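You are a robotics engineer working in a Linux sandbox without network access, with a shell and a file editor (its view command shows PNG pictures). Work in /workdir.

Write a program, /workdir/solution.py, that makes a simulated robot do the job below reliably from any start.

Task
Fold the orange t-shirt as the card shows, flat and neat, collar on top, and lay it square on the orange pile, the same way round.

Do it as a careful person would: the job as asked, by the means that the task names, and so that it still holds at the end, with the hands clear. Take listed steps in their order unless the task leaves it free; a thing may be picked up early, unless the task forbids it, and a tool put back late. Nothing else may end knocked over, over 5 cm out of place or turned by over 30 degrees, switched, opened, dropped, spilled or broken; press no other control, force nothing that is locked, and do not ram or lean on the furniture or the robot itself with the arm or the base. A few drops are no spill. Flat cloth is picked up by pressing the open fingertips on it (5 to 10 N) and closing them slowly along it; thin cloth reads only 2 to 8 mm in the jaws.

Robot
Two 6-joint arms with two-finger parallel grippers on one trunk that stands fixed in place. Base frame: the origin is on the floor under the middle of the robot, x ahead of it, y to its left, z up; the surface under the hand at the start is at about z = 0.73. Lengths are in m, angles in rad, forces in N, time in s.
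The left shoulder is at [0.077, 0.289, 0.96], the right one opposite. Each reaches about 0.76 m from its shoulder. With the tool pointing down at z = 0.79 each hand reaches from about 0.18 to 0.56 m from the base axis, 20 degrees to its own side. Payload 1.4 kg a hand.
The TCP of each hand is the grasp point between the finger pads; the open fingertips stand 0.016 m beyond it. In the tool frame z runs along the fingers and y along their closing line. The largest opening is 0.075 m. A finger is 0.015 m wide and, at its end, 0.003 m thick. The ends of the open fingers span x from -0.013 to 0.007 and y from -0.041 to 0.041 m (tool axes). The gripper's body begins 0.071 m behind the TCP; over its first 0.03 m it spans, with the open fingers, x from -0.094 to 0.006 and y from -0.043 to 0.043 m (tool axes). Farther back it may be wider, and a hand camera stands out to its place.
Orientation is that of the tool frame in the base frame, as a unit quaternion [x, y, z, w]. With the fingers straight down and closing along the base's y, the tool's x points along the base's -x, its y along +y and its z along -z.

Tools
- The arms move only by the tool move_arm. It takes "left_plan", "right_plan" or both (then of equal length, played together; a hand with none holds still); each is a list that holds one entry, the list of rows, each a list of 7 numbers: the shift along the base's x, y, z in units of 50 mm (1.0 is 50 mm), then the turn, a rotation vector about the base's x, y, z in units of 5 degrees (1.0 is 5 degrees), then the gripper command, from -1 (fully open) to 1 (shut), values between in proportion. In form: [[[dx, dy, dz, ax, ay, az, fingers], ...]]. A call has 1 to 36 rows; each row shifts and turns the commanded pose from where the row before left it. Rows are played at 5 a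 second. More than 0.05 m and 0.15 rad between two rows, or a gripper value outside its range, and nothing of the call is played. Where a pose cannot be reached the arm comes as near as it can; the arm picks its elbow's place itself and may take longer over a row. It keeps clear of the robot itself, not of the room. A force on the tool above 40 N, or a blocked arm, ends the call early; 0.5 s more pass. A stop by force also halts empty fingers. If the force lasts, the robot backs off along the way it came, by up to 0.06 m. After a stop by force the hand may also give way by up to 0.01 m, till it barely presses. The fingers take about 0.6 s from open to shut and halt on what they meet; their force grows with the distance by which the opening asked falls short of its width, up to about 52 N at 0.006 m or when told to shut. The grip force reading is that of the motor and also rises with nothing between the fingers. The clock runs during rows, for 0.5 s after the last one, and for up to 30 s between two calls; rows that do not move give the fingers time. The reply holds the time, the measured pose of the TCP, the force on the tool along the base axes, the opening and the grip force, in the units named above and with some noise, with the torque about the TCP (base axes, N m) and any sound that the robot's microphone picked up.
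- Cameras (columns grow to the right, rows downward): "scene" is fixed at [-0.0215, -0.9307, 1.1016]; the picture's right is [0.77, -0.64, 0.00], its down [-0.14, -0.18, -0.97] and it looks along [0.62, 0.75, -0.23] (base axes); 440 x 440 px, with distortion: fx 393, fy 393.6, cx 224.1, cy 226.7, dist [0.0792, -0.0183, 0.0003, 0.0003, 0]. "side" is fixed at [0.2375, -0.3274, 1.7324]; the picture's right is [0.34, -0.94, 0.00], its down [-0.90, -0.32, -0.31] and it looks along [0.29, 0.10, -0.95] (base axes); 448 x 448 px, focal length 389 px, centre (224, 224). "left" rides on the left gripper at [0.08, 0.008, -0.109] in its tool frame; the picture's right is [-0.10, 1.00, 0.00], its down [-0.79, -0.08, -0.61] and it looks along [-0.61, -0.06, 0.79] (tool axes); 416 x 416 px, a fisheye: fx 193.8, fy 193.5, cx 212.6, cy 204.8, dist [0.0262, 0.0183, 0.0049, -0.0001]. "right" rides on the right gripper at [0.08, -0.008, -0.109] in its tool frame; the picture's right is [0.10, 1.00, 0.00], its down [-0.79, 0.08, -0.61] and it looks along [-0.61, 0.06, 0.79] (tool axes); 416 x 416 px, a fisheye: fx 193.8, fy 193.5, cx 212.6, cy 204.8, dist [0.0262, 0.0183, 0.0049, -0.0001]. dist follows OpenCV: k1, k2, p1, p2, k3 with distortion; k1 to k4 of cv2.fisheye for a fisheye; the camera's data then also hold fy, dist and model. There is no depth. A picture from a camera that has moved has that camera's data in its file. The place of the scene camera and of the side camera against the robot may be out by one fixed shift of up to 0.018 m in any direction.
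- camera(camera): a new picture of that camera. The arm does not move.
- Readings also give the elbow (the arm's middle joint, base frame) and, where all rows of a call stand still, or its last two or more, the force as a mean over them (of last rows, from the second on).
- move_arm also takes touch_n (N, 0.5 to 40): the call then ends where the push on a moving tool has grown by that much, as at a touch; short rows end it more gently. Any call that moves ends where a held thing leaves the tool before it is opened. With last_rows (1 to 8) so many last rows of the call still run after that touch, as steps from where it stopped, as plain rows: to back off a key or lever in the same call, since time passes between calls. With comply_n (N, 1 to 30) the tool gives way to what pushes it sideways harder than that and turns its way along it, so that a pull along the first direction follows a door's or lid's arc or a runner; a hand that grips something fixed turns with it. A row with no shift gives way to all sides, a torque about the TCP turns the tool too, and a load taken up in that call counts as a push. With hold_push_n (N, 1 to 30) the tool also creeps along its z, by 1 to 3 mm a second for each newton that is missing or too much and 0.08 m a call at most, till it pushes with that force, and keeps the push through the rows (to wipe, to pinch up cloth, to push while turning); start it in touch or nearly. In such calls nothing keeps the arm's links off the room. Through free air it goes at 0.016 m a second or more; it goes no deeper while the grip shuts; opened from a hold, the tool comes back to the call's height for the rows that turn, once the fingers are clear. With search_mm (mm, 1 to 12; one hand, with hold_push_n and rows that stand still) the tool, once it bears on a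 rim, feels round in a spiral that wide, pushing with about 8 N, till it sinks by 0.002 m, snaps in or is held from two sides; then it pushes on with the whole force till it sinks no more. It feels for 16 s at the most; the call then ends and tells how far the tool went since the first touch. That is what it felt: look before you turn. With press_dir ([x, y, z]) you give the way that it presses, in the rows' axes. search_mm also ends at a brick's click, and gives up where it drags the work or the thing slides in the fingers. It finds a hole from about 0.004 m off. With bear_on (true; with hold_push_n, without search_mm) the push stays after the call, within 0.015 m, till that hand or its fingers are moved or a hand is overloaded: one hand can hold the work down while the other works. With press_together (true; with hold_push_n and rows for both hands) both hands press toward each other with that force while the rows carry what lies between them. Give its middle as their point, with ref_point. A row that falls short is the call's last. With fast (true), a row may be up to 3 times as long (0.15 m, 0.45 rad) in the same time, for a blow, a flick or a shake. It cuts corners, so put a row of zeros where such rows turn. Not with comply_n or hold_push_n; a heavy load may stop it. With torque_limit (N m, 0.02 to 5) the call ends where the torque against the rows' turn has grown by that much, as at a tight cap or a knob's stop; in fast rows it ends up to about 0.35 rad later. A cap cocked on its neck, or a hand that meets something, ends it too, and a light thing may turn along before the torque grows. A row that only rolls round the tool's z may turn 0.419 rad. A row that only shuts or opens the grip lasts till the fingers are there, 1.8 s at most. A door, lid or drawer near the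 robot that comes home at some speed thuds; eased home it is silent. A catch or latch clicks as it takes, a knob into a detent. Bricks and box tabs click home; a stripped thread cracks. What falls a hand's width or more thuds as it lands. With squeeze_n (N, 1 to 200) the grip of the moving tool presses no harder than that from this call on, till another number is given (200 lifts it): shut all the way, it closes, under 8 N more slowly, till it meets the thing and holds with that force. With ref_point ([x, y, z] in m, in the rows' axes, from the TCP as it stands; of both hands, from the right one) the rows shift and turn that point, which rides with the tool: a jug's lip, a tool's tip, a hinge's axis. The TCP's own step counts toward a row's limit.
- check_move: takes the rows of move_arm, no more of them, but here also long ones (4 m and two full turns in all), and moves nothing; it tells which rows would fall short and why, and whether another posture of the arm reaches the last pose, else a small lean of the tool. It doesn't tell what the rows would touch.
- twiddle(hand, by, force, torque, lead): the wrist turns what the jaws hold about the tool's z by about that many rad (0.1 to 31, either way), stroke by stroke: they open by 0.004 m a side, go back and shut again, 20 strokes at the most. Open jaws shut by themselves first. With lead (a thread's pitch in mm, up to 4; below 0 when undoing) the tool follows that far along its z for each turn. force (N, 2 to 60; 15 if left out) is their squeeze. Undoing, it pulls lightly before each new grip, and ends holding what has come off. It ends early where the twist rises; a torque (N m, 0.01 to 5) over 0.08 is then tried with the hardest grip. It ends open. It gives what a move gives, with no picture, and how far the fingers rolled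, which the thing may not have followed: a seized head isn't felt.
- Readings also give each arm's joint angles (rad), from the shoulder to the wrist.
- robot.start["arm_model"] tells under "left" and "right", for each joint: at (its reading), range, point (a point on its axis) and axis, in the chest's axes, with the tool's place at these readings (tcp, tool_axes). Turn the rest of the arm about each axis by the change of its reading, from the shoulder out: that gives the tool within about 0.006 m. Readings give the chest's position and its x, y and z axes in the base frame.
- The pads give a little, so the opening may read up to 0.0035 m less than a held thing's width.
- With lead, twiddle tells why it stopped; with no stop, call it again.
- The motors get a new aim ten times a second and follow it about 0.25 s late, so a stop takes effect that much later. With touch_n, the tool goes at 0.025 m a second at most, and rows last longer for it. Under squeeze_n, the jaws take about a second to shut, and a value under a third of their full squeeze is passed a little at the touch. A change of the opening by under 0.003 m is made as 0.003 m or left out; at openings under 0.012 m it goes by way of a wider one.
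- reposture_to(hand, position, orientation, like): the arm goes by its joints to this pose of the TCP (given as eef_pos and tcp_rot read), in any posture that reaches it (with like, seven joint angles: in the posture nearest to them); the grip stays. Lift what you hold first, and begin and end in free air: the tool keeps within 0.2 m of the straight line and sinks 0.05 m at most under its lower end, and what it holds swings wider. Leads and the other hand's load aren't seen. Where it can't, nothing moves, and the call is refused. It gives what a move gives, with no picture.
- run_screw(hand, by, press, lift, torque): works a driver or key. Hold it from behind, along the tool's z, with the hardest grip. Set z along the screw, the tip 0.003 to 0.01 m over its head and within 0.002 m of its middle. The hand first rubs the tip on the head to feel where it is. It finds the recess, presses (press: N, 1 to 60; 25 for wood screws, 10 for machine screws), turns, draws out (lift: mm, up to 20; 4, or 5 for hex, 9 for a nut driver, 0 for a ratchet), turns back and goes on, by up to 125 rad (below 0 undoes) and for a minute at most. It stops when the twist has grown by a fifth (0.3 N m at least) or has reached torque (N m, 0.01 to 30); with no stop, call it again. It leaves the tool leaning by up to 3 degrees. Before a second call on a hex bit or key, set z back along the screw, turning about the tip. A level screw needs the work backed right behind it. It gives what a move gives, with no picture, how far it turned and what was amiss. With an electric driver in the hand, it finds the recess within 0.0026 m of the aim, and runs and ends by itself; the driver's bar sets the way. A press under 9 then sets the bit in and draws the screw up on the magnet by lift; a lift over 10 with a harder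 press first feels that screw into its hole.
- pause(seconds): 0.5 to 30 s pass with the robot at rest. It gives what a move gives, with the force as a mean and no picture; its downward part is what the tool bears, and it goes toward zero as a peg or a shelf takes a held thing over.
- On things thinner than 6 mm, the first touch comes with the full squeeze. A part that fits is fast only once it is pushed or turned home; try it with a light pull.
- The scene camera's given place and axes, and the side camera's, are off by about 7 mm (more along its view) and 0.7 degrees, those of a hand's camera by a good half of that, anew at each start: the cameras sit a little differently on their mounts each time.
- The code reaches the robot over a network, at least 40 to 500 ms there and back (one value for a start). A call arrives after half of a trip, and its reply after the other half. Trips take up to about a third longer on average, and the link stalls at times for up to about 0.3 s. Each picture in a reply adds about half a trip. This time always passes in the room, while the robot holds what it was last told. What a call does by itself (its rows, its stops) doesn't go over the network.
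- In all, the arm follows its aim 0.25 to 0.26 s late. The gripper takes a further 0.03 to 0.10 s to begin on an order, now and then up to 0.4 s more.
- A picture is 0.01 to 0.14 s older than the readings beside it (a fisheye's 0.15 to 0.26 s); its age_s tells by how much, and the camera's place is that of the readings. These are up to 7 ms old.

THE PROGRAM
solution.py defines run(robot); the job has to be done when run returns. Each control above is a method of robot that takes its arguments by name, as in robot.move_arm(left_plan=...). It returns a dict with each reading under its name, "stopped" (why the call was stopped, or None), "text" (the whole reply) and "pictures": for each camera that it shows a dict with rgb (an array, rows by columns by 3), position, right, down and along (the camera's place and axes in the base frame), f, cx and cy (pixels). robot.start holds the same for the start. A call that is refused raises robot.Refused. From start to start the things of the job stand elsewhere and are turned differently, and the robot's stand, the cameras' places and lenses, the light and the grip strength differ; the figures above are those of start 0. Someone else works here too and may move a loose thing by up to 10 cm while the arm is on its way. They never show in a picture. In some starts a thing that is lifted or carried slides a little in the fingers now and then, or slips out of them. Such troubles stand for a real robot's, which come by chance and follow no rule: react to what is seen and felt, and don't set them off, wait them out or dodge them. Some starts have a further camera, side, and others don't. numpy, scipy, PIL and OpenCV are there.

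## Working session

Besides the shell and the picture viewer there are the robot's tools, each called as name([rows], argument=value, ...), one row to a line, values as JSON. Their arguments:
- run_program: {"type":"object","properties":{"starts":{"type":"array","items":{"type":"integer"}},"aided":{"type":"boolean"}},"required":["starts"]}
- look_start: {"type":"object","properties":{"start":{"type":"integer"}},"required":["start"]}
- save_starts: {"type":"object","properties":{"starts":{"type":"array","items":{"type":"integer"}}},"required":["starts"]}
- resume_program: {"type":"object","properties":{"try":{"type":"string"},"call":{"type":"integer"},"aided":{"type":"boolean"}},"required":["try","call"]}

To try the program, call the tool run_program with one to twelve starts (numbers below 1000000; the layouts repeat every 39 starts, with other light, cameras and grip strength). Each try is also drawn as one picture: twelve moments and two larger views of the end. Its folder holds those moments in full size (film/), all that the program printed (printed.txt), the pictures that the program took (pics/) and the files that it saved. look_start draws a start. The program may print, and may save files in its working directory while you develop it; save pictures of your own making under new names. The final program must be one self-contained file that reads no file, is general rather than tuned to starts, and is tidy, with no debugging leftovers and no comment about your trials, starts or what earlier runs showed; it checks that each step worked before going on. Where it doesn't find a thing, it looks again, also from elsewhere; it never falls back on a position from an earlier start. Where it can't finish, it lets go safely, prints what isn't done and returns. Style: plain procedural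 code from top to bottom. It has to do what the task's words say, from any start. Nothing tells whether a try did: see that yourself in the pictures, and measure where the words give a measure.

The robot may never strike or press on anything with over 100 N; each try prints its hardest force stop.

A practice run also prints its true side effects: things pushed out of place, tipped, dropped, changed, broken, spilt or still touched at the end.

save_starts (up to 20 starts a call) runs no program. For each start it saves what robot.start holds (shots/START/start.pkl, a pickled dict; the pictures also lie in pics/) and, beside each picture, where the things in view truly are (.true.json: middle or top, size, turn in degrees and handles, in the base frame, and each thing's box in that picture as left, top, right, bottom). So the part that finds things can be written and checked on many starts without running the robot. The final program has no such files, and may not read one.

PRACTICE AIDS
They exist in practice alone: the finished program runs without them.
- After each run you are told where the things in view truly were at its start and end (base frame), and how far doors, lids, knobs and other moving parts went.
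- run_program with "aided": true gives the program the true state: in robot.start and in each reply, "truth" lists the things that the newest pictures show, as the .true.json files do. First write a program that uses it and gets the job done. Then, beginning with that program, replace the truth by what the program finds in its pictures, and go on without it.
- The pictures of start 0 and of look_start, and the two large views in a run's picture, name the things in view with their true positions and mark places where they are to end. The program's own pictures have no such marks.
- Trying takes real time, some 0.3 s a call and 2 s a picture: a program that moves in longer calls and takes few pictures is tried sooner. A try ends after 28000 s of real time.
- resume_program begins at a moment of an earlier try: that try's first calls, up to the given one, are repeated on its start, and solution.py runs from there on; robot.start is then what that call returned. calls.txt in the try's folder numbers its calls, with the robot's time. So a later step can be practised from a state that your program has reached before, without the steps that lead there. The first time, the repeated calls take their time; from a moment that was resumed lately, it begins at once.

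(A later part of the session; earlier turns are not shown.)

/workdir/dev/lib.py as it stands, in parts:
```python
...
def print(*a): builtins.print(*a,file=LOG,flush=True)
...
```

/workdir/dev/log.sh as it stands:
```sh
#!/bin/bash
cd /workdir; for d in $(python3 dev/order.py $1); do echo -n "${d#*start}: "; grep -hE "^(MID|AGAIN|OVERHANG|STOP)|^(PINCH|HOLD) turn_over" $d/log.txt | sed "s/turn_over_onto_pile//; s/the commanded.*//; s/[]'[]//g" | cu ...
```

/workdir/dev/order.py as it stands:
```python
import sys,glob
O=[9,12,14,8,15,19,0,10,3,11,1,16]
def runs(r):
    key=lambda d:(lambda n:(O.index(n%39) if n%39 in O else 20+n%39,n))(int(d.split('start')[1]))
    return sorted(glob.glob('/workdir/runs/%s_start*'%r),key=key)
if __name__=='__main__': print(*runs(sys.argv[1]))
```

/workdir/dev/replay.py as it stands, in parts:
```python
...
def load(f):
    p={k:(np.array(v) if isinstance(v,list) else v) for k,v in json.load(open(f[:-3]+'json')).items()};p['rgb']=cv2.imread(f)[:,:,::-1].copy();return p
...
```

run_program(starts=[296,294,283,301,335,333,302,303,341,342,293,304], aided=true)

```text
start 296: the program ran to its end; ended at 368 s after 215 calls; force stops 0; side effects: none; picture: runs/028_start296/film.png
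truly, at the start (base frame, m): orange t-shirt middle [0.484, -0.1, 0.732], its own corners (two of the hem, then the upper outer ends) [[0.224, 0.082, 0.732], [0.224, -0.282, 0.733], [0.611, -0.374, 0.733], [0.611, 0.174, 0.733]], the middle of its top edge [0.708, -0.1, 0.732], 100% lying open; folded orange t-shirt middle [0.367, -0.486, 0.761], turned -98.0 degrees; folded orange t-shirt middle [0.365, -0.489, 0.74], turned -100.0 degrees
truly, at the end (base frame, m): orange t-shirt middle [0.348, -0.46, 0.781], its own corners (two of the hem, then the upper outer ends) [[0.444, -0.407, 0.78], [0.463, -0.472, 0.788], [0.376, -0.403, 0.785], [0.384, -0.503, 0.781]], the middle of its top edge [0.464, -0.441, 0.777], 27% lying open; folded orange t-shirt middle [0.363, -0.455, 0.761], turned -84.0 degrees; folded orange t-shirt middle [0.364, -0.448, 0.74], turned -86.0 degrees; small brown beer bottle middle [0.43, 0.453, 0.8], turned -10.0 degrees; small green beer bottle middle [0.517, 0.453, 0.8], turned 60.0 degrees; small brown beer bottle middle [0.43, 0.539, 0.8], turned -50.0 degrees; caddy floor middle [0.31, 0.535, 0.759], turned -90.0 degrees; small green beer bottle middle [0.517, 0.539, 0.8], turned 20.0 degrees; folding card middle [0.768, -0.53, 0.863], turned -93.0 degrees

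start 294: the program ran to its end; ended at 412 s after 202 calls; force stops 0; side effects: none; picture: runs/028_start294/film.png
truly, at the start (base frame, m): orange t-shirt middle [0.484, -0.1, 0.732], its own corners (two of the hem, then the upper outer ends) [[0.224, 0.082, 0.732], [0.224, -0.282, 0.733], [0.611, -0.375, 0.733], [0.611, 0.174, 0.733]], the middle of its top edge [0.708, -0.1, 0.732], 100% lying open; folded orange t-shirt middle [0.358, -0.487, 0.761], turned -88.0 degrees; folded orange t-shirt middle [0.356, -0.483, 0.74], turned -90.0 degrees; small brown beer bottle middle [0.43, 0.453, 0.8], turned -10.0 degrees
truly, at the end (base frame, m): orange t-shirt middle [0.348, -0.456, 0.782], its own corners (two of the hem, then the upper outer ends) [[0.448, -0.399, 0.781], [0.46, -0.456, 0.784], [0.378, -0.392, 0.786], [0.384, -0.497, 0.781]], the middle of its top edge [0.461, -0.431, 0.78], 26% lying open; folded orange t-shirt middle [0.355, -0.461, 0.761], turned -78.0 degrees; folded orange t-shirt middle [0.355, -0.452, 0.74], turned -81.0 degrees; small brown beer bottle middle [0.43, 0.453, 0.8], turned -10.0 degrees; small green beer bottle middle [0.517, 0.453, 0.8], turned 60.0 degrees; caddy floor middle [0.31, 0.535, 0.759], turned -90.0 degrees; small green beer bottle middle [0.517, 0.539, 0.8], turned 20.0 degrees; folding card middle [0.769, -0.51, 0.863], turned -90.0 degrees

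start 283: the program ran to its end; ended at 424 s after 202 calls; force stops 0; side effects: none; picture: runs/028_start283/film.png
truly, at the start (base frame, m): orange t-shirt middle [0.484, -0.1, 0.732], its own corners (two of the hem, then the upper outer ends) [[0.224, 0.082, 0.732], [0.224, -0.282, 0.733], [0.611, -0.374, 0.733], [0.611, 0.174, 0.733]], the middle of its top edge [0.708, -0.1, 0.732], 100% lying open; folded orange t-shirt middle [0.381, -0.475, 0.761], turned -82.0 degrees; folded orange t-shirt middle [0.381, -0.466, 0.74], turned -85.0 degrees
truly, at the end (base frame, m): orange t-shirt middle [0.376, -0.451, 0.781], its own corners (two of the hem, then the upper outer ends) [[0.46, -0.371, 0.781], [0.497, -0.448, 0.773], [0.392, -0.381, 0.786], [0.422, -0.482, 0.782]], the middle of its top edge [0.487, -0.403, 0.773], 28% lying open; folded orange t-shirt middle [0.389, -0.445, 0.761], turned -69.0 degrees; folded orange t-shirt middle [0.387, -0.438, 0.74], turned -72.0 degrees; small brown beer bottle middle [0.43, 0.453, 0.8], turned -10.0 degrees; small green beer bottle middle [0.517, 0.453, 0.8], turned 60.0 degrees; small brown beer bottle middle [0.43, 0.539, 0.8], turned -50.0 degrees; caddy floor middle [0.31, 0.535, 0.759], turned -90.0 degrees; folding card middle [0.76, -0.518, 0.863], turned -91.0 degrees; small green beer bottle middle [0.517, 0.539, 0.8], turned 20.0 degrees

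start 301: the program ran to its end; ended at 348 s after 205 calls; force stops 1, the hardest at 40 N; side effects: none; picture: runs/028_start301/film.png
truly, at the start (base frame, m): orange t-shirt middle [0.484, -0.05, 0.732], its own corners (two of the hem, then the upper outer ends) [[0.224, 0.132, 0.732], [0.224, -0.232, 0.733], [0.611, -0.325, 0.733], [0.611, 0.224, 0.733]], the middle of its top edge [0.708, -0.05, 0.732], 100% lying open; folded orange t-shirt middle [0.393, -0.453, 0.761], turned -89.0 degrees; folded orange t-shirt middle [0.39, -0.45, 0.74], turned -92.0 degrees; small brown beer bottle middle [0.43, 0.503, 0.8], turned -10.0 degrees; small green beer bottle middle [0.517, 0.503, 0.8], turned 60.0 degrees
truly, at the end (base frame, m): orange t-shirt middle [0.376, -0.438, 0.782], its own corners (two of the hem, then the upper outer ends) [[0.481, -0.391, 0.788], [0.481, -0.423, 0.786], [0.387, -0.374, 0.788], [0.421, -0.486, 0.781]], the middle of its top edge [0.487, -0.403, 0.788], 25% lying open; folded orange t-shirt middle [0.39, -0.431, 0.761], turned -77.0 degrees; folded orange t-shirt middle [0.389, -0.422, 0.74], turned -80.0 degrees; small brown beer bottle middle [0.43, 0.503, 0.8], turned -10.0 degrees; small green beer bottle middle [0.517, 0.503, 0.8], turned 60.0 degrees; folding card middle [0.767, -0.476, 0.863], turned -89.0 degrees; small brown beer bottle middle [0.43, 0.589, 0.8], turned -50.0 degrees

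start 335: the program ran to its end; ended at 357 s after 214 calls; force stops 0; side effects: none; picture: runs/028_start335/film.png
truly, at the start (base frame, m): orange t-shirt middle [0.484, -0.1, 0.732], its own corners (two of the hem, then the upper outer ends) [[0.224, 0.082, 0.732], [0.224, -0.282, 0.733], [0.611, -0.375, 0.733], [0.611, 0.174, 0.733]], the middle of its top edge [0.708, -0.1, 0.732], 100% lying open; folded orange t-shirt middle [0.367, -0.486, 0.761], turned -98.0 degrees; folded orange t-shirt middle [0.364, -0.489, 0.74], turned -100.0 degrees
truly, at the end (base frame, m): orange t-shirt middle [0.344, -0.457, 0.781], its own corners (two of the hem, then the upper outer ends) [[0.456, -0.394, 0.782], [0.457, -0.444, 0.784], [0.344, -0.396, 0.786], [0.383, -0.492, 0.781]], the middle of its top edge [0.453, -0.431, 0.783], 26% lying open; folded orange t-shirt middle [0.361, -0.455, 0.761], turned -82.0 degrees; folded orange t-shirt middle [0.362, -0.447, 0.74], turned -85.0 degrees; small brown beer bottle middle [0.43, 0.453, 0.8], turned -10.0 degrees; small green beer bottle middle [0.517, 0.453, 0.8], turned 60.0 degrees; small brown beer bottle middle [0.43, 0.539, 0.8], turned -50.0 degrees; caddy floor middle [0.31, 0.535, 0.759], turned -90.0 degrees; small green beer bottle middle [0.517, 0.539, 0.8], turned 20.0 degrees; folding card middle [0.768, -0.531, 0.863], turned -93.0 degrees

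start 333: the program ran to its end; ended at 414 s after 210 calls; force stops 0; side effects: none; picture: runs/028_start333/film.png
truly, at the start (base frame, m): orange t-shirt middle [0.484, -0.1, 0.732], its own corners (two of the hem, then the upper outer ends) [[0.224, 0.082, 0.732], [0.224, -0.282, 0.733], [0.611, -0.375, 0.733], [0.611, 0.174, 0.733]], the middle of its top edge [0.708, -0.1, 0.732], 100% lying open; folded orange t-shirt middle [0.358, -0.487, 0.761], turned -88.0 degrees; folded orange t-shirt middle [0.356, -0.483, 0.74], turned -90.0 degrees
truly, at the end (base frame, m): orange t-shirt middle [0.349, -0.466, 0.782], its own corners (two of the hem, then the upper outer ends) [[0.458, -0.395, 0.782], [0.447, -0.465, 0.779], [0.332, -0.421, 0.797], [0.388, -0.494, 0.781]], the middle of its top edge [0.458, -0.433, 0.78], 27% lying open; folded orange t-shirt middle [0.356, -0.462, 0.761], turned -77.0 degrees; folded orange t-shirt middle [0.355, -0.453, 0.74], turned -79.0 degrees; small brown beer bottle middle [0.43, 0.453, 0.8], turned -10.0 degrees; small green beer bottle middle [0.517, 0.453, 0.8], turned 60.0 degrees; small brown beer bottle middle [0.43, 0.539, 0.8], turned -50.0 degrees; caddy floor middle [0.31, 0.535, 0.759], turned -90.0 degrees; small green beer bottle middle [0.517, 0.539, 0.8], turned 20.0 degrees; folding card middle [0.769, -0.51, 0.863], turned -90.0 degrees

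start 302: the program ran to its end; ended at 304 s after 187 calls; force stops 1, the hardest at 40 N; side effects: none; picture: runs/028_start302/film.png
truly, at the start (base frame, m): orange t-shirt middle [0.434, 0.0, 0.732], its own corners (two of the hem, then the upper outer ends) [[0.174, 0.182, 0.732], [0.174, -0.182, 0.733], [0.561, -0.275, 0.733], [0.561, 0.274, 0.733]], the middle of its top edge [0.658, 0.0, 0.732], 100% lying open; folded orange t-shirt middle [0.312, -0.366, 0.761], turned -98.0 degrees; folded orange t-shirt middle [0.31, -0.369, 0.74], turned -100.0 degrees; small brown beer bottle middle [0.38, 0.553, 0.8], turned -10.0 degrees; small green beer bottle middle [0.467, 0.553, 0.8], turned 60.0 degrees
truly, at the end (base frame, m): orange t-shirt middle [0.287, -0.367, 0.782], its own corners (two of the hem, then the upper outer ends) [[0.406, -0.35, 0.784], [0.391, -0.404, 0.786], [0.315, -0.313, 0.785], [0.285, -0.402, 0.786]], the middle of its top edge [0.404, -0.373, 0.789], 26% lying open; folded orange t-shirt middle [0.312, -0.366, 0.761], turned -98.0 degrees; folded orange t-shirt middle [0.31, -0.369, 0.74], turned -100.0 degrees; small brown beer bottle middle [0.38, 0.553, 0.8], turned -10.0 degrees; small green beer bottle middle [0.467, 0.553, 0.8], turned 60.0 degrees

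start 303: the program ran to its end; ended at 146 s after 88 calls; force stops 0; side effects: none; picture: runs/028_start303/film.png
truly, at the start (base frame, m): orange t-shirt middle [0.434, -0.05, 0.732], its own corners (two of the hem, then the upper outer ends) [[0.174, 0.132, 0.732], [0.174, -0.232, 0.733], [0.561, -0.325, 0.733], [0.561, 0.224, 0.733]], the middle of its top edge [0.658, -0.05, 0.732], 100% lying open; folded orange t-shirt middle [0.302, -0.434, 0.761], turned -91.0 degrees; folded orange t-shirt middle [0.299, -0.433, 0.74], turned -94.0 degrees
truly, at the end (base frame, m): orange t-shirt middle [0.577, -0.029, 0.742], its own corners (two of the hem, then the upper outer ends) [[0.642, -0.041, 0.742], [0.649, 0.011, 0.741], [0.634, -0.052, 0.735], [0.591, -0.196, 0.748]], the middle of its top edge [0.712, -0.003, 0.732], 34% lying open; folding card middle [0.722, -0.46, 0.863], turned -90.0 degrees
Stopped, because the shirt slipped out of the fingers. Not done: hem up, turned over onto the pile, flat and square on the pile.

start 341: the program ran to its end; ended at 310 s after 185 calls; force stops 0; side effects: none; picture: runs/028_start341/film.png
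truly, at the start (base frame, m): orange t-shirt middle [0.434, 0.0, 0.732], its own corners (two of the hem, then the upper outer ends) [[0.174, 0.182, 0.732], [0.174, -0.182, 0.733], [0.561, -0.275, 0.733], [0.561, 0.274, 0.733]], the middle of its top edge [0.658, 0.0, 0.732], 100% lying open; folded orange t-shirt middle [0.312, -0.366, 0.761], turned -98.0 degrees; folded orange t-shirt middle [0.31, -0.369, 0.74], turned -100.0 degrees
truly, at the end (base frame, m): orange t-shirt middle [0.287, -0.368, 0.781], its own corners (two of the hem, then the upper outer ends) [[0.412, -0.33, 0.782], [0.405, -0.405, 0.786], [0.294, -0.325, 0.791], [0.306, -0.408, 0.78]], the middle of its top edge [0.399, -0.385, 0.779], 28% lying open; folded orange t-shirt middle [0.312, -0.366, 0.761], turned -98.0 degrees; folded orange t-shirt middle [0.31, -0.369, 0.74], turned -100.0 degrees; small brown beer bottle middle [0.38, 0.553, 0.8], turned -10.0 degrees; small green beer bottle middle [0.467, 0.553, 0.8], turned 60.0 degrees

start 342: the program ran to its end; ended at 309 s after 178 calls; force stops 0; side effects: none; picture: runs/028_start342/film.png
truly, at the start (base frame, m): orange t-shirt middle [0.434, -0.05, 0.732], its own corners (two of the hem, then the upper outer ends) [[0.174, 0.132, 0.732], [0.174, -0.232, 0.733], [0.561, -0.325, 0.733], [0.561, 0.224, 0.733]], the middle of its top edge [0.658, -0.05, 0.732], 100% lying open; folded orange t-shirt middle [0.302, -0.434, 0.761], turned -91.0 degrees; folded orange t-shirt middle [0.299, -0.433, 0.74], turned -94.0 degrees; small brown beer bottle middle [0.38, 0.503, 0.8], turned -10.0 degrees; small green beer bottle middle [0.467, 0.503, 0.8], turned 60.0 degrees
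truly, at the end (base frame, m): orange t-shirt middle [0.288, -0.439, 0.783], its own corners (two of the hem, then the upper outer ends) [[0.397, -0.417, 0.782], [0.389, -0.461, 0.784], [0.308, -0.381, 0.786], [0.31, -0.494, 0.781]], the middle of its top edge [0.41, -0.44, 0.773], 27% lying open; folded orange t-shirt middle [0.302, -0.434, 0.761], turned -91.0 degrees; folded orange t-shirt middle [0.299, -0.433, 0.74], turned -94.0 degrees; small brown beer bottle middle [0.38, 0.503, 0.8], turned -10.0 degrees; small green beer bottle middle [0.467, 0.503, 0.8], turned 60.0 degrees; small green beer bottle middle [0.467, 0.589, 0.8], turned 20.0 degrees

start 293: the program ran to its end; ended at 353 s after 179 calls; force stops 0; side effects: none; picture: runs/028_start293/film.png
truly, at the start (base frame, m): orange t-shirt middle [0.434, 0.0, 0.732], its own corners (two of the hem, then the upper outer ends) [[0.174, 0.182, 0.732], [0.174, -0.182, 0.733], [0.561, -0.275, 0.733], [0.561, 0.274, 0.733]], the middle of its top edge [0.658, 0.0, 0.732], 100% lying open; folded orange t-shirt middle [0.325, -0.406, 0.761], turned -92.0 degrees; folded orange t-shirt middle [0.322, -0.404, 0.74], turned -95.0 degrees
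truly, at the end (base frame, m): orange t-shirt middle [0.309, -0.401, 0.783], its own corners (two of the hem, then the upper outer ends) [[0.408, -0.365, 0.785], [0.398, -0.455, 0.782], [0.344, -0.351, 0.786], [0.343, -0.446, 0.781]], the middle of its top edge [0.43, -0.406, 0.773], 26% lying open; folded orange t-shirt middle [0.325, -0.406, 0.761], turned -92.0 degrees; folded orange t-shirt middle [0.322, -0.404, 0.74], turned -95.0 degrees; small brown beer bottle middle [0.38, 0.553, 0.8], turned -10.0 degrees; small green beer bottle middle [0.467, 0.553, 0.8], turned 60.0 degrees; folding card middle [0.719, -0.433, 0.863], turned -91.0 degrees

start 304: the program ran to its end; ended at 308 s after 194 calls; force stops 0; side effects: none; picture: runs/028_start304/film.png
truly, at the start (base frame, m): orange t-shirt middle [0.434, 0.0, 0.732], its own corners (two of the hem, then the upper outer ends) [[0.174, 0.182, 0.732], [0.174, -0.182, 0.733], [0.561, -0.275, 0.733], [0.561, 0.274, 0.733]], the middle of its top edge [0.658, 0.0, 0.732], 100% lying open; folded orange t-shirt middle [0.33, -0.404, 0.761], turned -103.0 degrees; folded orange t-shirt middle [0.329, -0.404, 0.74], turned -106.0 degrees
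truly, at the end (base frame, m): orange t-shirt middle [0.303, -0.407, 0.78], its own corners (two of the hem, then the upper outer ends) [[0.428, -0.409, 0.782], [0.394, -0.457, 0.777], [0.333, -0.368, 0.786], [0.304, -0.451, 0.776]], the middle of its top edge [0.416, -0.435, 0.779], 28% lying open; folded orange t-shirt middle [0.334, -0.405, 0.761], turned -102.0 degrees; folded orange t-shirt middle [0.331, -0.406, 0.74], turned -105.0 degrees; small brown beer bottle middle [0.38, 0.553, 0.8], turned -10.0 degrees; small green beer bottle middle [0.467, 0.553, 0.8], turned 60.0 degrees; folding card middle [0.734, -0.43, 0.863], turned -90.0 degrees
```

```bash
cd /workdir; bash dev/log.sh 028; for n in 296 294 283 301 335 333; do echo $n; grep -hE "PILES|^PILE" runs/028_start$n/log.txt | cut -c1-150; done; python3 dev/fin.py 028 mid0 end2
```

```text
283: STOP 313.9 stopped in row 4 (right hand): the held thing left the tool; ;PINCH  0.0082, 0.0070;HOLD  0.0080, 0.0070;MID mid0 0.0070 -0.0030;OVERHANG 0.0255;
293: PINCH  0.0082, 0.0078;HOLD  0.0082, 0.0071;MID mid0 -0.0060 0.0020;OVERHANG 0.0175;
294: PINCH  0.0079, 0.0080;HOLD  0.0078, 0.0080;MID mid0 -0.0090 0.0030;OVERHANG 0.0135;
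333: STOP 296.5 stopped in row 4 (right hand): the held thing left the tool; ;PINCH  0.0070, 0.0077;HOLD  0.0070, 0.0077;MID mid0 0.0100 -0.0140;HOLD  0.0070, 0.0077;MID mid1 0.0040 -0.0045;OVERHANG 0.0140;
296: STOP 273.4 stopped in row 4 (left hand): the held thing left the tool; ;PINCH  0.0059, 0.0082;HOLD  0.0059, 0.0080;MID mid0 0.0050 0.0040;OVERHANG 0.0135;
335: STOP 265.1 stopped in row 4 (right hand): the held thing left the tool; ;PINCH  0.0064, 0.0073;HOLD  0.0064, 0.0073;MID mid0 -0.0000 0.0020;OVERHANG 0.0175;
301: STOP 248.8 stopped in row 1 (left hand): the force on the tool passed its limit at 40 N (t;PINCH  0.0080, 0.0075;HOLD  0.0080, 0.0075;MID mid0 0.0030 0.0010;OVERHANG 0.0135;
302: STOP 197.4 stopped in row 4 (left hand): the force on the tool passed its limit at 40 N (t;PINCH  0.0065, 0.0074;HOLD  0.0065, 0.0074;MID mid0 0.0120 -0.0040;HOLD  0.0065, 0.0074;MID mid1 0.0030 -0.0060;OVERHANG 0.0175;
341: PINCH  0.0070, 0.0070;HOLD  0.0070, 0.0070;MID mid0 0.0220 0.0090;HOLD  0.0070, 0.0070;MID mid1 0.0070 -0.0020;OVERHANG 0.0175;
303: Stopped, because the shirt slipped out of the fingers. Not done: hem up, turned over onto the pile, flat and square on the pile.

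342: PINCH  0.0075, 0.0075;HOLD  0.0075, 0.0075;MID mid0 -0.0020 -0.0010;OVERHANG 0.0095;
304: STOP 197.1 stopped in row 4 (left hand): the held thing left the tool; ;PINCH  0.0074, 0.0080;HOLD  0.0072, 0.0080;MID mid0 0.0140 0.0050;HOLD  0.0072, 0.0080;MID mid1 0.0100 0.0070;HOLD  0.0070, 0.0080;MID mid2 0.0080 0.0060;OVERHANG 0.0140;
296
PILE [ 0.3641 -0.4847 -0.1748]
   PILES before [([0.367, -0.486, 0.761], -98.0), ([0.365, -0.489, 0.74], -100.0)]
   PILES after [([0.365, -0.476, 0.761], -92.0), ([0.363, -0.475, 0.74], -95.0)]
PILE [ 0.3639 -0.4811 -0.0775]
   PILES before [([0.365, -0.476, 0.761], -92.0), ([0.363, -0.475, 0.74], -95.0)]
   PILES after [([0.364, -0.466, 0.761], -88.0), ([0.361, -0.462, 0.74], -90.0)]
PILE [ 0.362  -0.4717  0.0017]
   PILES before [([0.364, -0.466, 0.761], -88.0), ([0.361, -0.462, 0.74], -90.0)]
   PILES after [([0.362, -0.455, 0.761], -84.0), ([0.363, -0.447, 0.74], -86.0)]
PILE [ 0.3604 -0.4604  0.0717]
PILE [ 0.3608 -0.4602  0.0768]
   PILES end [([0.363, -0.455, 0.761], -84.0), ([0.364, -0.448, 0.74], -86.0)]
294
PILE [ 0.3544 -0.4814  0.0255]
   PILES before [([0.358, -0.487, 0.761], -88.0), ([0.356, -0.483, 0.74], -90.0)]
   PILES after [([0.357, -0.473, 0.761], -82.0), ([0.358, -0.464, 0.74], -85.0)]
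PILE [ 0.3564 -0.4715  0.1024]
   PILES before [([0.357, -0.473, 0.761], -82.0), ([0.358, -0.464, 0.74], -85.0)]
   PILES after [([0.355, -0.461, 0.761], -78.0), ([0.355, -0.452, 0.74], -81.0)]
PILE [ 0.3543 -0.4605  0.163 ]
PILE [ 0.3539 -0.4606  0.1668]
   PILES end [([0.355, -0.461, 0.761], -78.0), ([0.355, -0.452, 0.74], -81.0)]
283
PILE [ 0.38   -0.4732  0.1162]
   PILES before [([0.381, -0.475, 0.761], -82.0), ([0.381, -0.466, 0.74], -85.0)]
   PILES after [([0.38, -0.461, 0.761], -77.0), ([0.379, -0.451, 0.74], -80.0)]
PILE [ 0.3816 -0.4627  0.1906]
   PILES before [([0.38, -0.461, 0.761], -77.0), ([0.379, -0.451, 0.74], -80.0)]
   PILES after [([0.379, -0.448, 0.761], -72.0), ([0.377, -0.439, 0.74], -74.0)]
PILE [ 0.3808 -0.45    0.285 ]
PILE [ 0.3807 -0.4496  0.2907]
   PILES end [([0.389, -0.445, 0.761], -69.0), ([0.387, -0.438, 0.74], -72.0)]
301
PILE [ 0.3832 -0.4462 -0.0075]
   PILES before [([0.393, -0.453, 0.761], -89.0), ([0.39, -0.45, 0.74], -92.0)]
   PILES after [([0.391, -0.441, 0.761], -82.0), ([0.391, -0.432, 0.74], -85.0)]
PILE [ 0.3854 -0.44    0.0849]
   PILES before [([0.391, -0.441, 0.761], -82.0), ([0.391, -0.432, 0.74], -85.0)]
   PILES after [([0.39, -0.431, 0.761], -77.0), ([0.389, -0.422, 0.74], -80.0)]
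PILE [ 0.3837 -0.4304  0.1779]
PILE [ 0.3834 -0.4305  0.1814]
   PILES end [([0.39, -0.431, 0.761], -77.0), ([0.389, -0.422, 0.74], -80.0)]
335
PILE [ 0.365  -0.4882 -0.1351]
   PILES before [([0.367, -0.486, 0.761], -98.0), ([0.364, -0.489, 0.74], -100.0)]
   PILES after [([0.365, -0.476, 0.761], -92.0), ([0.363, -0.476, 0.74], -95.0)]
PILE [ 0.3647 -0.4824 -0.0793]
   PILES before [([0.365, -0.476, 0.761], -92.0), ([0.363, -0.476, 0.74], -95.0)]
   PILES after [([0.363, -0.464, 0.761], -86.0), ([0.361, -0.46, 0.74], -90.0)]
PILE [ 0.3624 -0.471   0.0095]
   PILES before [([0.363, -0.464, 0.761], -86.0), ([0.361, -0.46, 0.74], -90.0)]
   PILES after [([0.361, -0.455, 0.761], -82.0), ([0.362, -0.447, 0.74], -85.0)]
PILE [ 0.3614 -0.4618  0.0977]
PILE [ 0.3606 -0.4612  0.1086]
   PILES end [([0.361, -0.455, 0.761], -82.0), ([0.362, -0.447, 0.74], -85.0)]
333
PILE [ 0.3539 -0.4791 -0.006 ]
   PILES before [([0.358, -0.487, 0.761], -88.0), ([0.356, -0.483, 0.74], -90.0)]
   PILES after [([0.358, -0.475, 0.761], -82.0), ([0.358, -0.466, 0.74], -85.0)]
PILE [ 0.3568 -0.4743  0.1007]
   PILES before [([0.358, -0.475, 0.761], -82.0), ([0.358, -0.466, 0.74], -85.0)]
   PILES after [([0.356, -0.462, 0.761], -77.0), ([0.355, -0.453, 0.74], -79.0)]
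PILE [ 0.3545 -0.4622  0.1926]
PILE [ 0.3539 -0.4625  0.1871]
   PILES end [([0.356, -0.462, 0.761], -77.0), ([0.355, -0.453, 0.74], -79.0)]
283 mid0  fold u -123 -127 v  100 -103 | far u   56   51 v   91 -108 | neck   30  -2  31 | top 54 | hem u   40   66 z   8 | yaw   8 8.2 7.0 A0 S1 rise 0.005
283 end2  fold u -123 -124 v  102 -101 | far u   95   91 v  102 -109 | neck  107   4   2 | top 30 | hem u   93  100 z   2 | yaw   8 8.2 7.0 A0 S1 rise 0.005
293 mid0  fold u -102 -128 v  100  -95 | far u   57   65 v   93  -89 | neck   34  -1  37 | top 52 | hem u   54   59 z   9 | yaw  -2 8.2 7.8 A0 S0 rise 0.005
293 end2  fold u -100 -130 v  107  -93 | far u   93   97 v  103  -92 | neck  105   4   2 | top 35 | hem u   82   75 z  10 | yaw  -2 8.2 7.8 A0 S0 rise 0.005
294 mid0  fold u -104 -121 v  108  -88 | far u   58   51 v   83  -97 | neck   32   7  42 | top 66 | hem u   47   36 z   8 | yaw   2 7.9 8.0 A0 S0 rise 0.005
294 end2  fold u -102 -118 v  107  -88 | far u  109  101 v   94  -92 | neck  110   7   9 | top 33 | hem u  104  104 z  10 | yaw   2 7.9 8.0 A0 S0 rise 0.005
333 mid0  fold u -110 -131 v   83  -99 | far u   48   46 v   96 -111 | neck   26  -1  34 | top 55 | hem u   45   55 z   8 | yaw   2 7.0 7.7 A0 S1 rise 0.0
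333 end2  fold u  -94 -123 v  104  -88 | far u   98   94 v  107 -100 | neck  106   5   9 | top 31 | hem u  114   88 z   8 | yaw   2 7.0 7.7 A0 S1 rise 0.0
296 mid0  fold u -120 -112 v   94 -104 | far u   39   57 v   95 -102 | neck   33   1  29 | top 58 | hem u   47   40 z   8 | yaw  -8 5.9 8.2 A0 S1 rise 0.005
296 end2  fold u -122 -119 v   96 -104 | far u   91   97 v   93 -107 | neck  102   3   6 | top 32 | hem u   86   98 z   9 | yaw  -8 5.9 8.2 A0 S1 rise 0.005
335 mid0  fold u -123 -119 v   95 -104 | far u   41   45 v   98  -96 | neck   35   1  31 | top 61 | hem u   48   35 z   8 | yaw  -8 6.4 7.3 A0 S1 rise 0.0
335 end2  fold u -126 -117 v   94 -103 | far u  105  100 v  100  -98 | neck   94  11  12 | top 28 | hem u  103   97 z  10 | yaw  -8 6.4 7.3 A0 S1 rise 0.0
301 mid0  fold u -120 -119 v   89 -104 | far u   43   47 v   97  -97 | neck   33   4  38 | top 66 | hem u   53   60 z   7 | yaw   1 8.0 7.5 A0 S1 rise 0.0
301 end2  fold u -117 -120 v   93 -102 | far u   94  102 v   87  -86 | neck  101   5  17 | top 28 | hem u   98   90 z  10 | yaw   1 8.0 7.5 A0 S1 rise 0.0
302 mid0  fold u -120 -109 v   76 -120 | far u   56   79 v   80  -74 | neck   34   0  34 | top 51 | hem u   53   48 z  15 | yaw  -8 6.5 7.4 A0 S1 rise 0.005
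302 end2  fold u -129 -129 v   90 -111 | far u   96   90 v   85  -90 | neck   92   6  18 | top 29 | hem u   91   84 z  13 | yaw  -8 6.5 7.4 A0 S1 rise 0.005
341 mid0  fold u -108 -108 v   87 -129 | far u   51   50 v   96 -100 | neck   29  -9  34 | top 66 | hem u   49   32 z   7 | yaw  -8 7.0 7.0 A0 S0 rise 0.0
341 end2  fold u -123 -130 v  103 -117 | far u   91   98 v  101 -101 | neck   89  -7   8 | top 26 | hem u   94   98 z   9 | yaw  -8 7.0 7.0 A0 S0 rise 0.0
303 rise 0.005 -
303 rise 0.005 -
342 mid0  fold u  -96 -125 v   91 -102 | far u   64   56 v   71 -100 | neck   35  -1  36 | top 56 | hem u   60   65 z  10 | yaw  -1 7.5 7.5 A0 S0 rise 0.0
342 end2  fold u  -93 -126 v  101 -101 | far u  108   95 v   86 -102 | neck  108  -4   2 | top 30 | hem u   95   87 z  10 | yaw  -1 7.5 7.5 A0 S0 rise 0.0
304 mid0  fold u -121 -121 v   93 -115 | far u   39   49 v   88 -111 | neck   33  -5  36 | top 64 | hem u   44   53 z  11 | yaw -13 7.4 8.0 A0 S1 rise 0.0
304 end2  fold u -119 -139 v  108 -104 | far u  103   74 v   80 -113 | neck   86 -12   8 | top 28 | hem u   93   70 z   5 | yaw -13 7.4 8.0 A0 S1 rise 0.0
```

```bash
cd /workdir; tail -22 runs/028_start303/log.txt | cut -c1-250; ls runs/028_start303 | head -50
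```

```text
  t=109.4 w=645 l [0.5905 0.2107 0.7506] err[0 1 2] F[0 0 2] w0.0000 g46 r [ 0.5576 -0.1432  0.7522] err[0 1 3] F[-1  0  3] w0.0000 g41 
  t=111.0 w=655 l [0.5887 0.2089 0.735 ] err[-2 -1 -1] F[-8  0  7] w0.0000 g47 r [ 0.5531 -0.1448  0.7358] err[-4 -1  0] F[-6 -2  7] w0.0000 g41 
  t=117.9 w=712 l [ 0.307  -0.0385  0.7368] err[1 3 1] F[-2  5  8] w0.0000 g47 r [ 0.6651 -0.0613  0.7364] err[ 4 -2  0] F[-7 -3  7] w0.0000 g41 
  t=119.7 w=726 l [0.3084 0.0143 0.8049] err[ 1  3 -1] F[ 3 -1 -1] w0.0000 g46 r [ 0.668  -0.1135  0.8023] err[ 3 -2 -4] F[ 9  1 -1] w0.0000 g41 
STEP fold_hem_up
  t=123.8 w=730 l [0.4838 0.171  0.9723] err[-1  1  2] F[-7  1 -4] w0.0749 g0 r [ 0.481  -0.2108  0.9693] err[-4 -1 -1] F[ 0  0 -2] w0.0749 g0 
  spot [ 0.2303 -0.0325  0.0502] cover 0.82
SEE strip guess [ 0.2368 -0.0499  0.12  ] found [ 0.2275 -0.0339  0.0451]
   truth {'centre': [0.489, -0.027, 0.738], 'corners': [[0.238, -0.095, 0.737], [0.686, -0.11, 0.732], [0.698, 0.082, 0.74], [0.229, 0.062, 0.742]], 'top_z': 0.775, 'own_corners': [[0.272, -0.016, 0.744], [0.236, -0.01, 0.743], [0.623, -0.053, 0.739]
   pile strip [0.302, -0.434, 0.761] -91.0
  t=127.9 w=737 l [0.2366 0.0546 0.8178] err[0 0 2] F[ 2 -2 -1] w0.0319 g0 r [ 0.2595 -0.0969  0.8147] err[ 1 -3 -1] F[4 1 0] w0.0322 g0 
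AGREE fold_hem_up 0.996
  t=130.4 w=746 l [0.2332 0.0562 0.7485] err[-3  2 -1] F[0 1 3] w0.0319 g0 r [ 0.2544 -0.0956  0.7469] err[-4 -2 -2] F[ 0 -1  2] w0.0322 g0 
  t=131.6 w=756 r [ 0.2584 -0.0926  0.7485] err[ 0  1 -1] F[-2 -1  1] w0.0322 g0 
  t=133.4 w=771 l [0.2363 0.0544 0.7342] err[ 0  0 -2] F[-2  0 10] w0.0319 g0 r [ 0.257  -0.0955  0.7354] err[-1 -1 -1] F[-1 -1 13] w0.0322 g1 
  t=135.9 w=794 l [0.2402 0.0533 0.7344] err[ 4 -1 -2] F[-3  2  9] w0.0024 g60 r [ 0.2599 -0.0921  0.7349] err[ 2  2 -1] F[-2 -1 13] w0.0014 g60 
  t=137.6 w=810 l [0.2419 0.0513 0.7543] err[ 2 -2  2] F[ 0  0 -4] w0.0022 g60 r [ 0.2593 -0.0919  0.7523] err[-1  0 -1] F[ 0 -2 -4] w0.0014 g60 
PINCH fold_hem_up ['0.0022', '0.0014']
  t=142.3 w=890 l [0.6433 0.05   0.7635] err[ -9   4 -10] F[-2  0  1] w0.0022 g60 r [ 0.6486 -0.1107  0.7656] err[-8  2 -7] F[0 1 2] w0.0012 g60 
HOLD fold_hem_up ['0.0022', '0.0012']
  t=143.2 w=905 l [0.6451 0.0499 0.7653] err[2 0 2] F[-2  0  2] w0.0022 g60 r [ 0.65   -0.1113  0.7666] err[ 1 -1  1] F[0 1 1] w0.0012 g60 
  t=146.0 w=946 l [0.6495 0.0504 0.9214] err[4 0 1] F[ 0  1 -2] w0.0749 g0 r [ 0.6545 -0.1116  0.9172] err[ 5  0 -3] F[-1  1 -1] w0.0749 g0 
calls.txt
film
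film.png
hover_fold_hem_up.pkl
hover_fold_second_side.pkl
hover_turn_collar_away.pkl
hover_turn_face_down.pkl
hover_turn_sideways.pkl
log.txt
pics
printed.txt
rec.pkl
set_flat.pkl
set_flipped.pkl
set_sides.pkl
set_strip.pkl
set_turned.pkl
solution.py
state.pkl
v01_flat.jpg
v02_flat_scene.jpg
v03_turned.jpg
v04_turned_scene.jpg
v05_flipped.jpg
v06_flipped_scene.jpg
v07_sides.jpg
v08_sides_scene.jpg
v09_strip.jpg
v10_strip_scene.jpg
```

View /workdir/runs/028_start303/film.png

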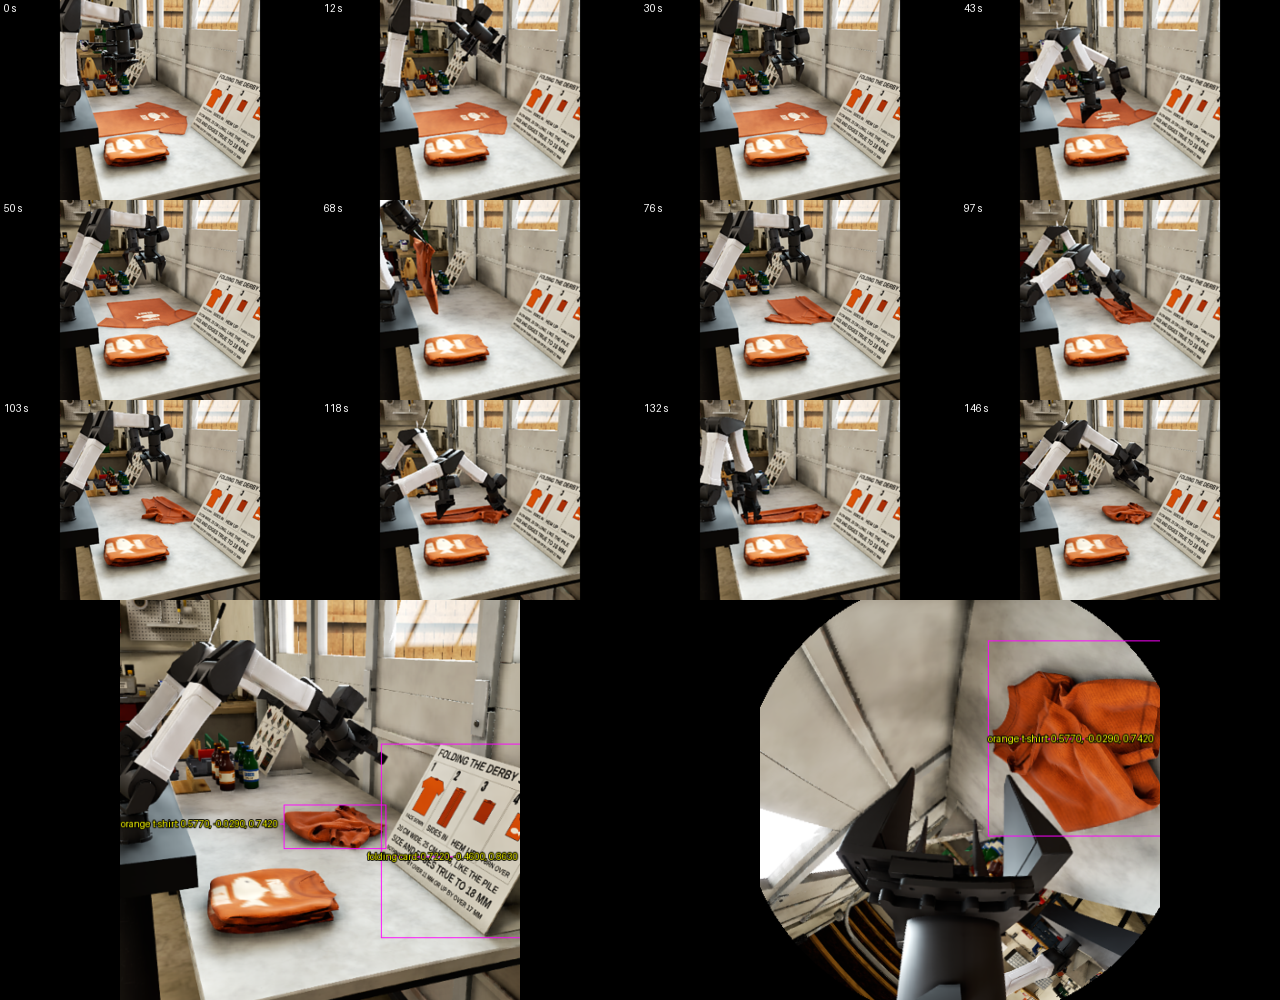

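```bash
cd /workdir; python3 - <<'E'
import cv2,numpy as np
d='runs/028_start303/'
ims=[cv2.resize(cv2.imread(d+f),(500,500)) for f in('v05_flipped.jpg','v07_sides.jpg','v09_strip.jpg')]
ims2=[cv2.resize(cv2.imread(d+f)[150:370,110:400],(500,380)) for f in('v06_flipped_scene.jpg','v08_sides_scene.jpg','v10_strip_scene.jpg')]
cv2.imwrite('/tmp/a.png',np.vstack([np.hstack(ims),np.hstack(ims2)]))
E
grep -nE "STEP|PINCH|HOLD|AGAIN|SEE|STOP" runs/028_start303/log.txt | cut -c1-160; sed -n '/STEP fold_second/,/STEP turn_collar/p' runs/028_start303/log.txt | cut -c1-220
```

```text
13:STEP turn_sideways
16:SEE flat guess [ 0.1732 -0.0526 -0.0032] found [ 0.1737 -0.0515 -0.0056]
25:STEP turn_face_down
28:SEE turned guess [ 0.4923  0.2915 -1.64  ] found [ 0.4795  0.2927 -1.5885]
37:PINCH turn_face_down ['0.0029', '0.0029']
39:HOLD turn_face_down ['0.0029', '0.0029']
42:STEP fold_second_side
45:SEE flipped guess [ 0.5885  0.2933 -1.5708] found [ 0.6152  0.2914 -1.6109]
54:PINCH fold_second_side ['0.0024', '0.0017']
56:HOLD fold_second_side ['0.0024', '0.0017']
58:STEP turn_collar_away
61:SEE sides guess [ 0.6152  0.2914 -1.6109] found [ 0.5851  0.2796 -1.4949]
70:STEP fold_hem_up
73:SEE strip guess [ 0.2368 -0.0499  0.12  ] found [ 0.2275 -0.0339  0.0451]
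83:PINCH fold_hem_up ['0.0022', '0.0014']
85:HOLD fold_hem_up ['0.0022', '0.0012']
STEP fold_second_side
  t=75.5 w=400 l [0.4942 0.2323 0.973 ] err[-4 -1  3] F[-1  0 -2] w0.0749 g0 r [ 0.4987 -0.1483  0.9727] err[ 1 -2  3] F[-1  0 -2] w0.0749 g0 
  spot [ 0.6008  0.3    -1.5708] cover 0.92
SEE flipped guess [ 0.5885  0.2933 -1.5708] found [ 0.6152  0.2914 -1.6109]
   truth {'centre': [0.569, 0.041, 0.735], 'corners': [[0.35, -0.073, 0.739], [0.691, -0.173, 0.74], [0.696, 0.295, 0.742], [0.433, 0.303, 0.743]], 'top_z': 0.756, 'own_corners': [[0.435, 0.303, 0.732], [0.626, 0.295, 0.
   pile flipped [0.302, -0.434, 0.761] -91.0
  t=79.1 w=407 l [0.4455 0.2832 0.8106] err[-3 -1 -2] F[1 0 1] w0.0338 g0 r [ 0.3522 -0.0425  0.8098] err[-1  0 -3] F[-1  0  2] w0.0336 g0 
AGREE fold_second_side 0.996
  t=81.3 w=415 l [0.4453 0.2844 0.7454] err[-3  1 -1] F[-1  0  2] w0.0338 g0 r [ 0.3523 -0.0427  0.7464] err[-1  0  0] F[2 1 2] w0.0336 g0 
  t=83.0 w=426 l [0.444  0.2844 0.731 ] err[-5  1 -2] F[-4  0 10] w0.0338 g0 r [ 0.3527 -0.0431  0.7362] err[-1  0  3] F[-2  0 10] w0.0336 g0 
  t=90.8 w=492 l [0.4529 0.2841 0.7309] err[ 4  0 -2] F[-2 -1 10] w0.0024 g57 r [ 0.3593 -0.0438  0.7361] err[ 6 -1  3] F[-2 -1 11] w0.0017 g60 
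  t=92.7 w=513 l [0.4536 0.2859 0.7496] err[1 2 1] F[ 0  0 -2] w0.0024 g57 r [ 0.3579 -0.0455  0.7497] err[-1 -2 -4] F[-1  1 -2] w0.0017 g60 
PINCH fold_second_side ['0.0024', '0.0017']
  t=96.6 w=567 l [0.5129 0.2829 0.7484] err[-2 -1  1] F[-1  1  2] w0.0024 g58 r [ 0.6152 -0.0658  0.7566] err[-1  5  4] F[-5 -2  1] w0.0017 g60 
HOLD fold_second_side ['0.0024', '0.0017']
  t=99.4 w=597 l [0.5849 0.2823 0.8172] err[3 2 0] F[ 0 -1 -2] w0.0502 g0 r [ 0.682  -0.0753  0.8202] err[ 1 -2 -8] F[-1  0 -2] w0.0497 g0 
STEP turn_collar_away
```

View /tmp/a.png

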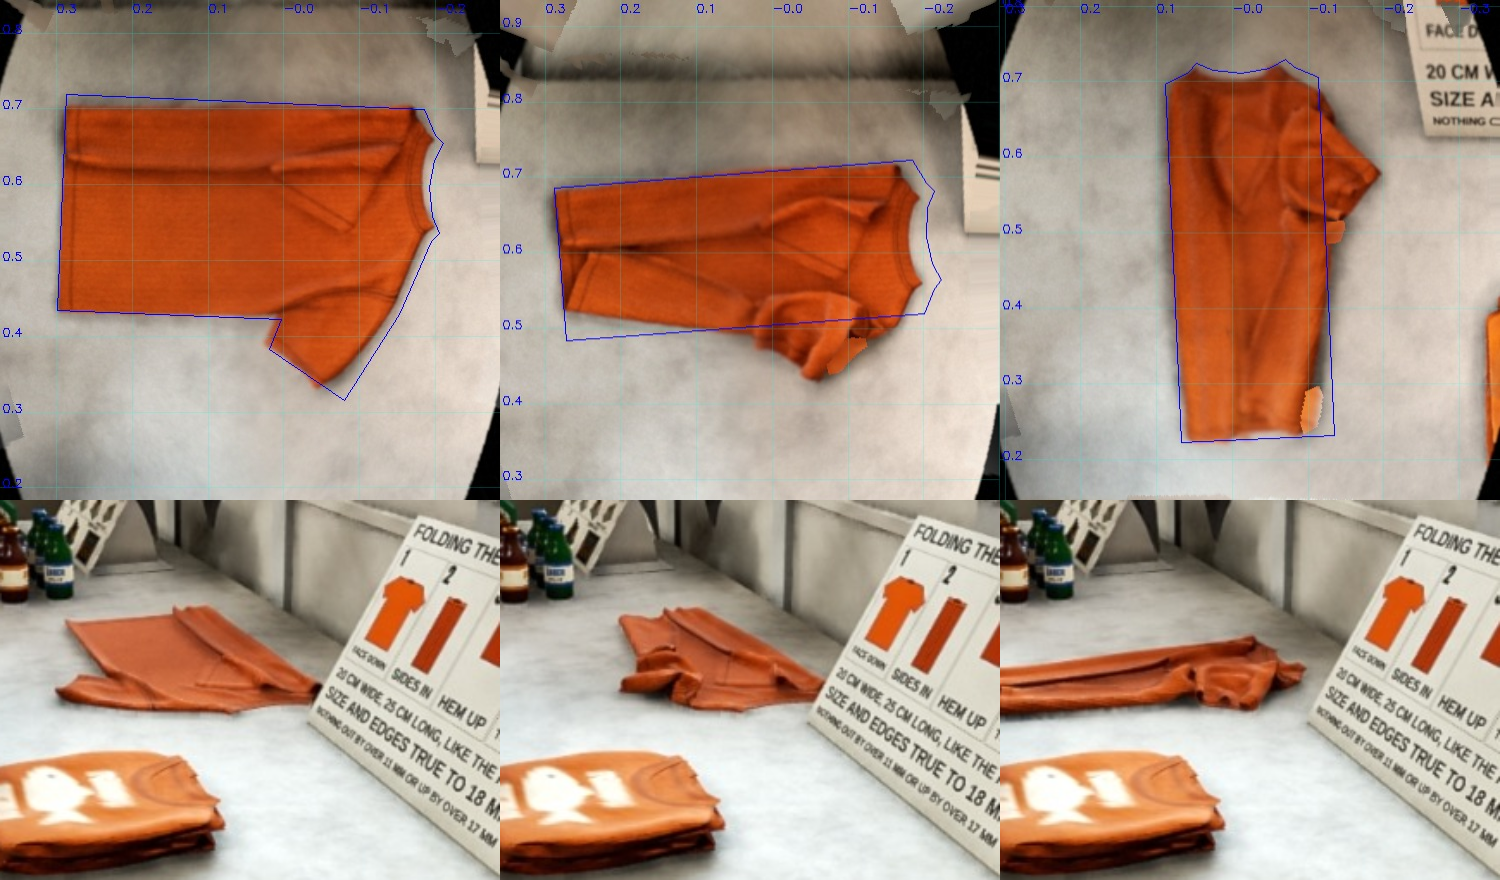

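```bash
cd /workdir; ls runs/028_start303/film runs/028_start303/pics | head -80; sed -n 40,56p runs/028_start303/calls.txt | cut -c1-200
```

```text
runs/028_start303/film:
00_0s.png
01_12s.png
02_30s.png
03_43s.png
04_50s.png
05_68s.png
06_76s.png
07_97s.png
08_103s.png
09_118s.png
10_132s.png
11_146s.png

runs/028_start303/pics:
000_left.json
000_left.png
000_right.json
000_right.png
000_scene.json
000_scene.png
000_side.json
000_side.png
002_left.json
002_left.png
003_right.json
003_right.png
006_left.json
006_left.png
007_right.json
007_right.png
009_left.json
009_left.png
010_right.json
010_right.png
013_left.json
013_left.png
014_right.json
014_right.png
016_left.json
016_left.png
017_right.json
017_right.png
020_left.json
020_left.png
021_right.json
021_right.png
023_left.json
023_left.png
024_right.json
024_right.png
027_left.json
027_left.png
028_right.json
028_right.png
030_left.json
030_left.png
031_right.json
031_right.png
032_scene.json
032_scene.png
034_left.json
034_left.png
035_right.json
035_right.png
044_left.json
044_left.png
045_right.json
045_right.png
046_scene.json
046_scene.png
048_left.json
048_left.png
049_right.json
049_right.png
062_left.json
062_left.png
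063_right.json
063_right.png
064_scene.json
40 52.4 s move_arm
41 52.6 s camera
42 52.9 s camera
43 54.7 s move_arm
44 56.5 s move_arm
45 59.8 s move_arm
46 61.7 s move_arm
47 67.5 s move_arm
48 70.3 s move_arm
49 72.7 s move_arm
50 75.5 s move_arm
51 75.7 s camera
52 76.0 s camera
53 76.5 s camera
54 79.1 s move_arm
55 79.3 s camera
56 79.7 s camera
```

```bash
cd /workdir; ls runs/028_start303/pics | tail -24 | grep png | tr '\n' ' '; python3 - <<'E'
import cv2,numpy as np,pickle
d='runs/028_start303/'
a=cv2.imread(d+'film/07_97s.png');print(a.shape)
V,_=pickle.load(open(d+'hover_fold_second_side.pkl','rb'))
r=[p['rgb'][:,:,::-1] for h,p in V if h=='right'][0]
h=a.shape[0]
cv2.imwrite('/tmp/a.png',np.hstack([cv2.resize(a[int(h*.3):int(h*.8),int(h*.35):int(h*.85)],(700,700),interpolation=cv2.INTER_CUBIC),cv2.resize(r,(700,700),interpolation=cv2.INTER_CUBIC)]))
E
```

```text
066_left.png 067_right.png 079_left.png 080_right.png 081_scene.png 083_left.png 084_right.png 092_left.png 093_right.png 095_scene.png 097_left.png 098_right.png (400, 640, 3)
```

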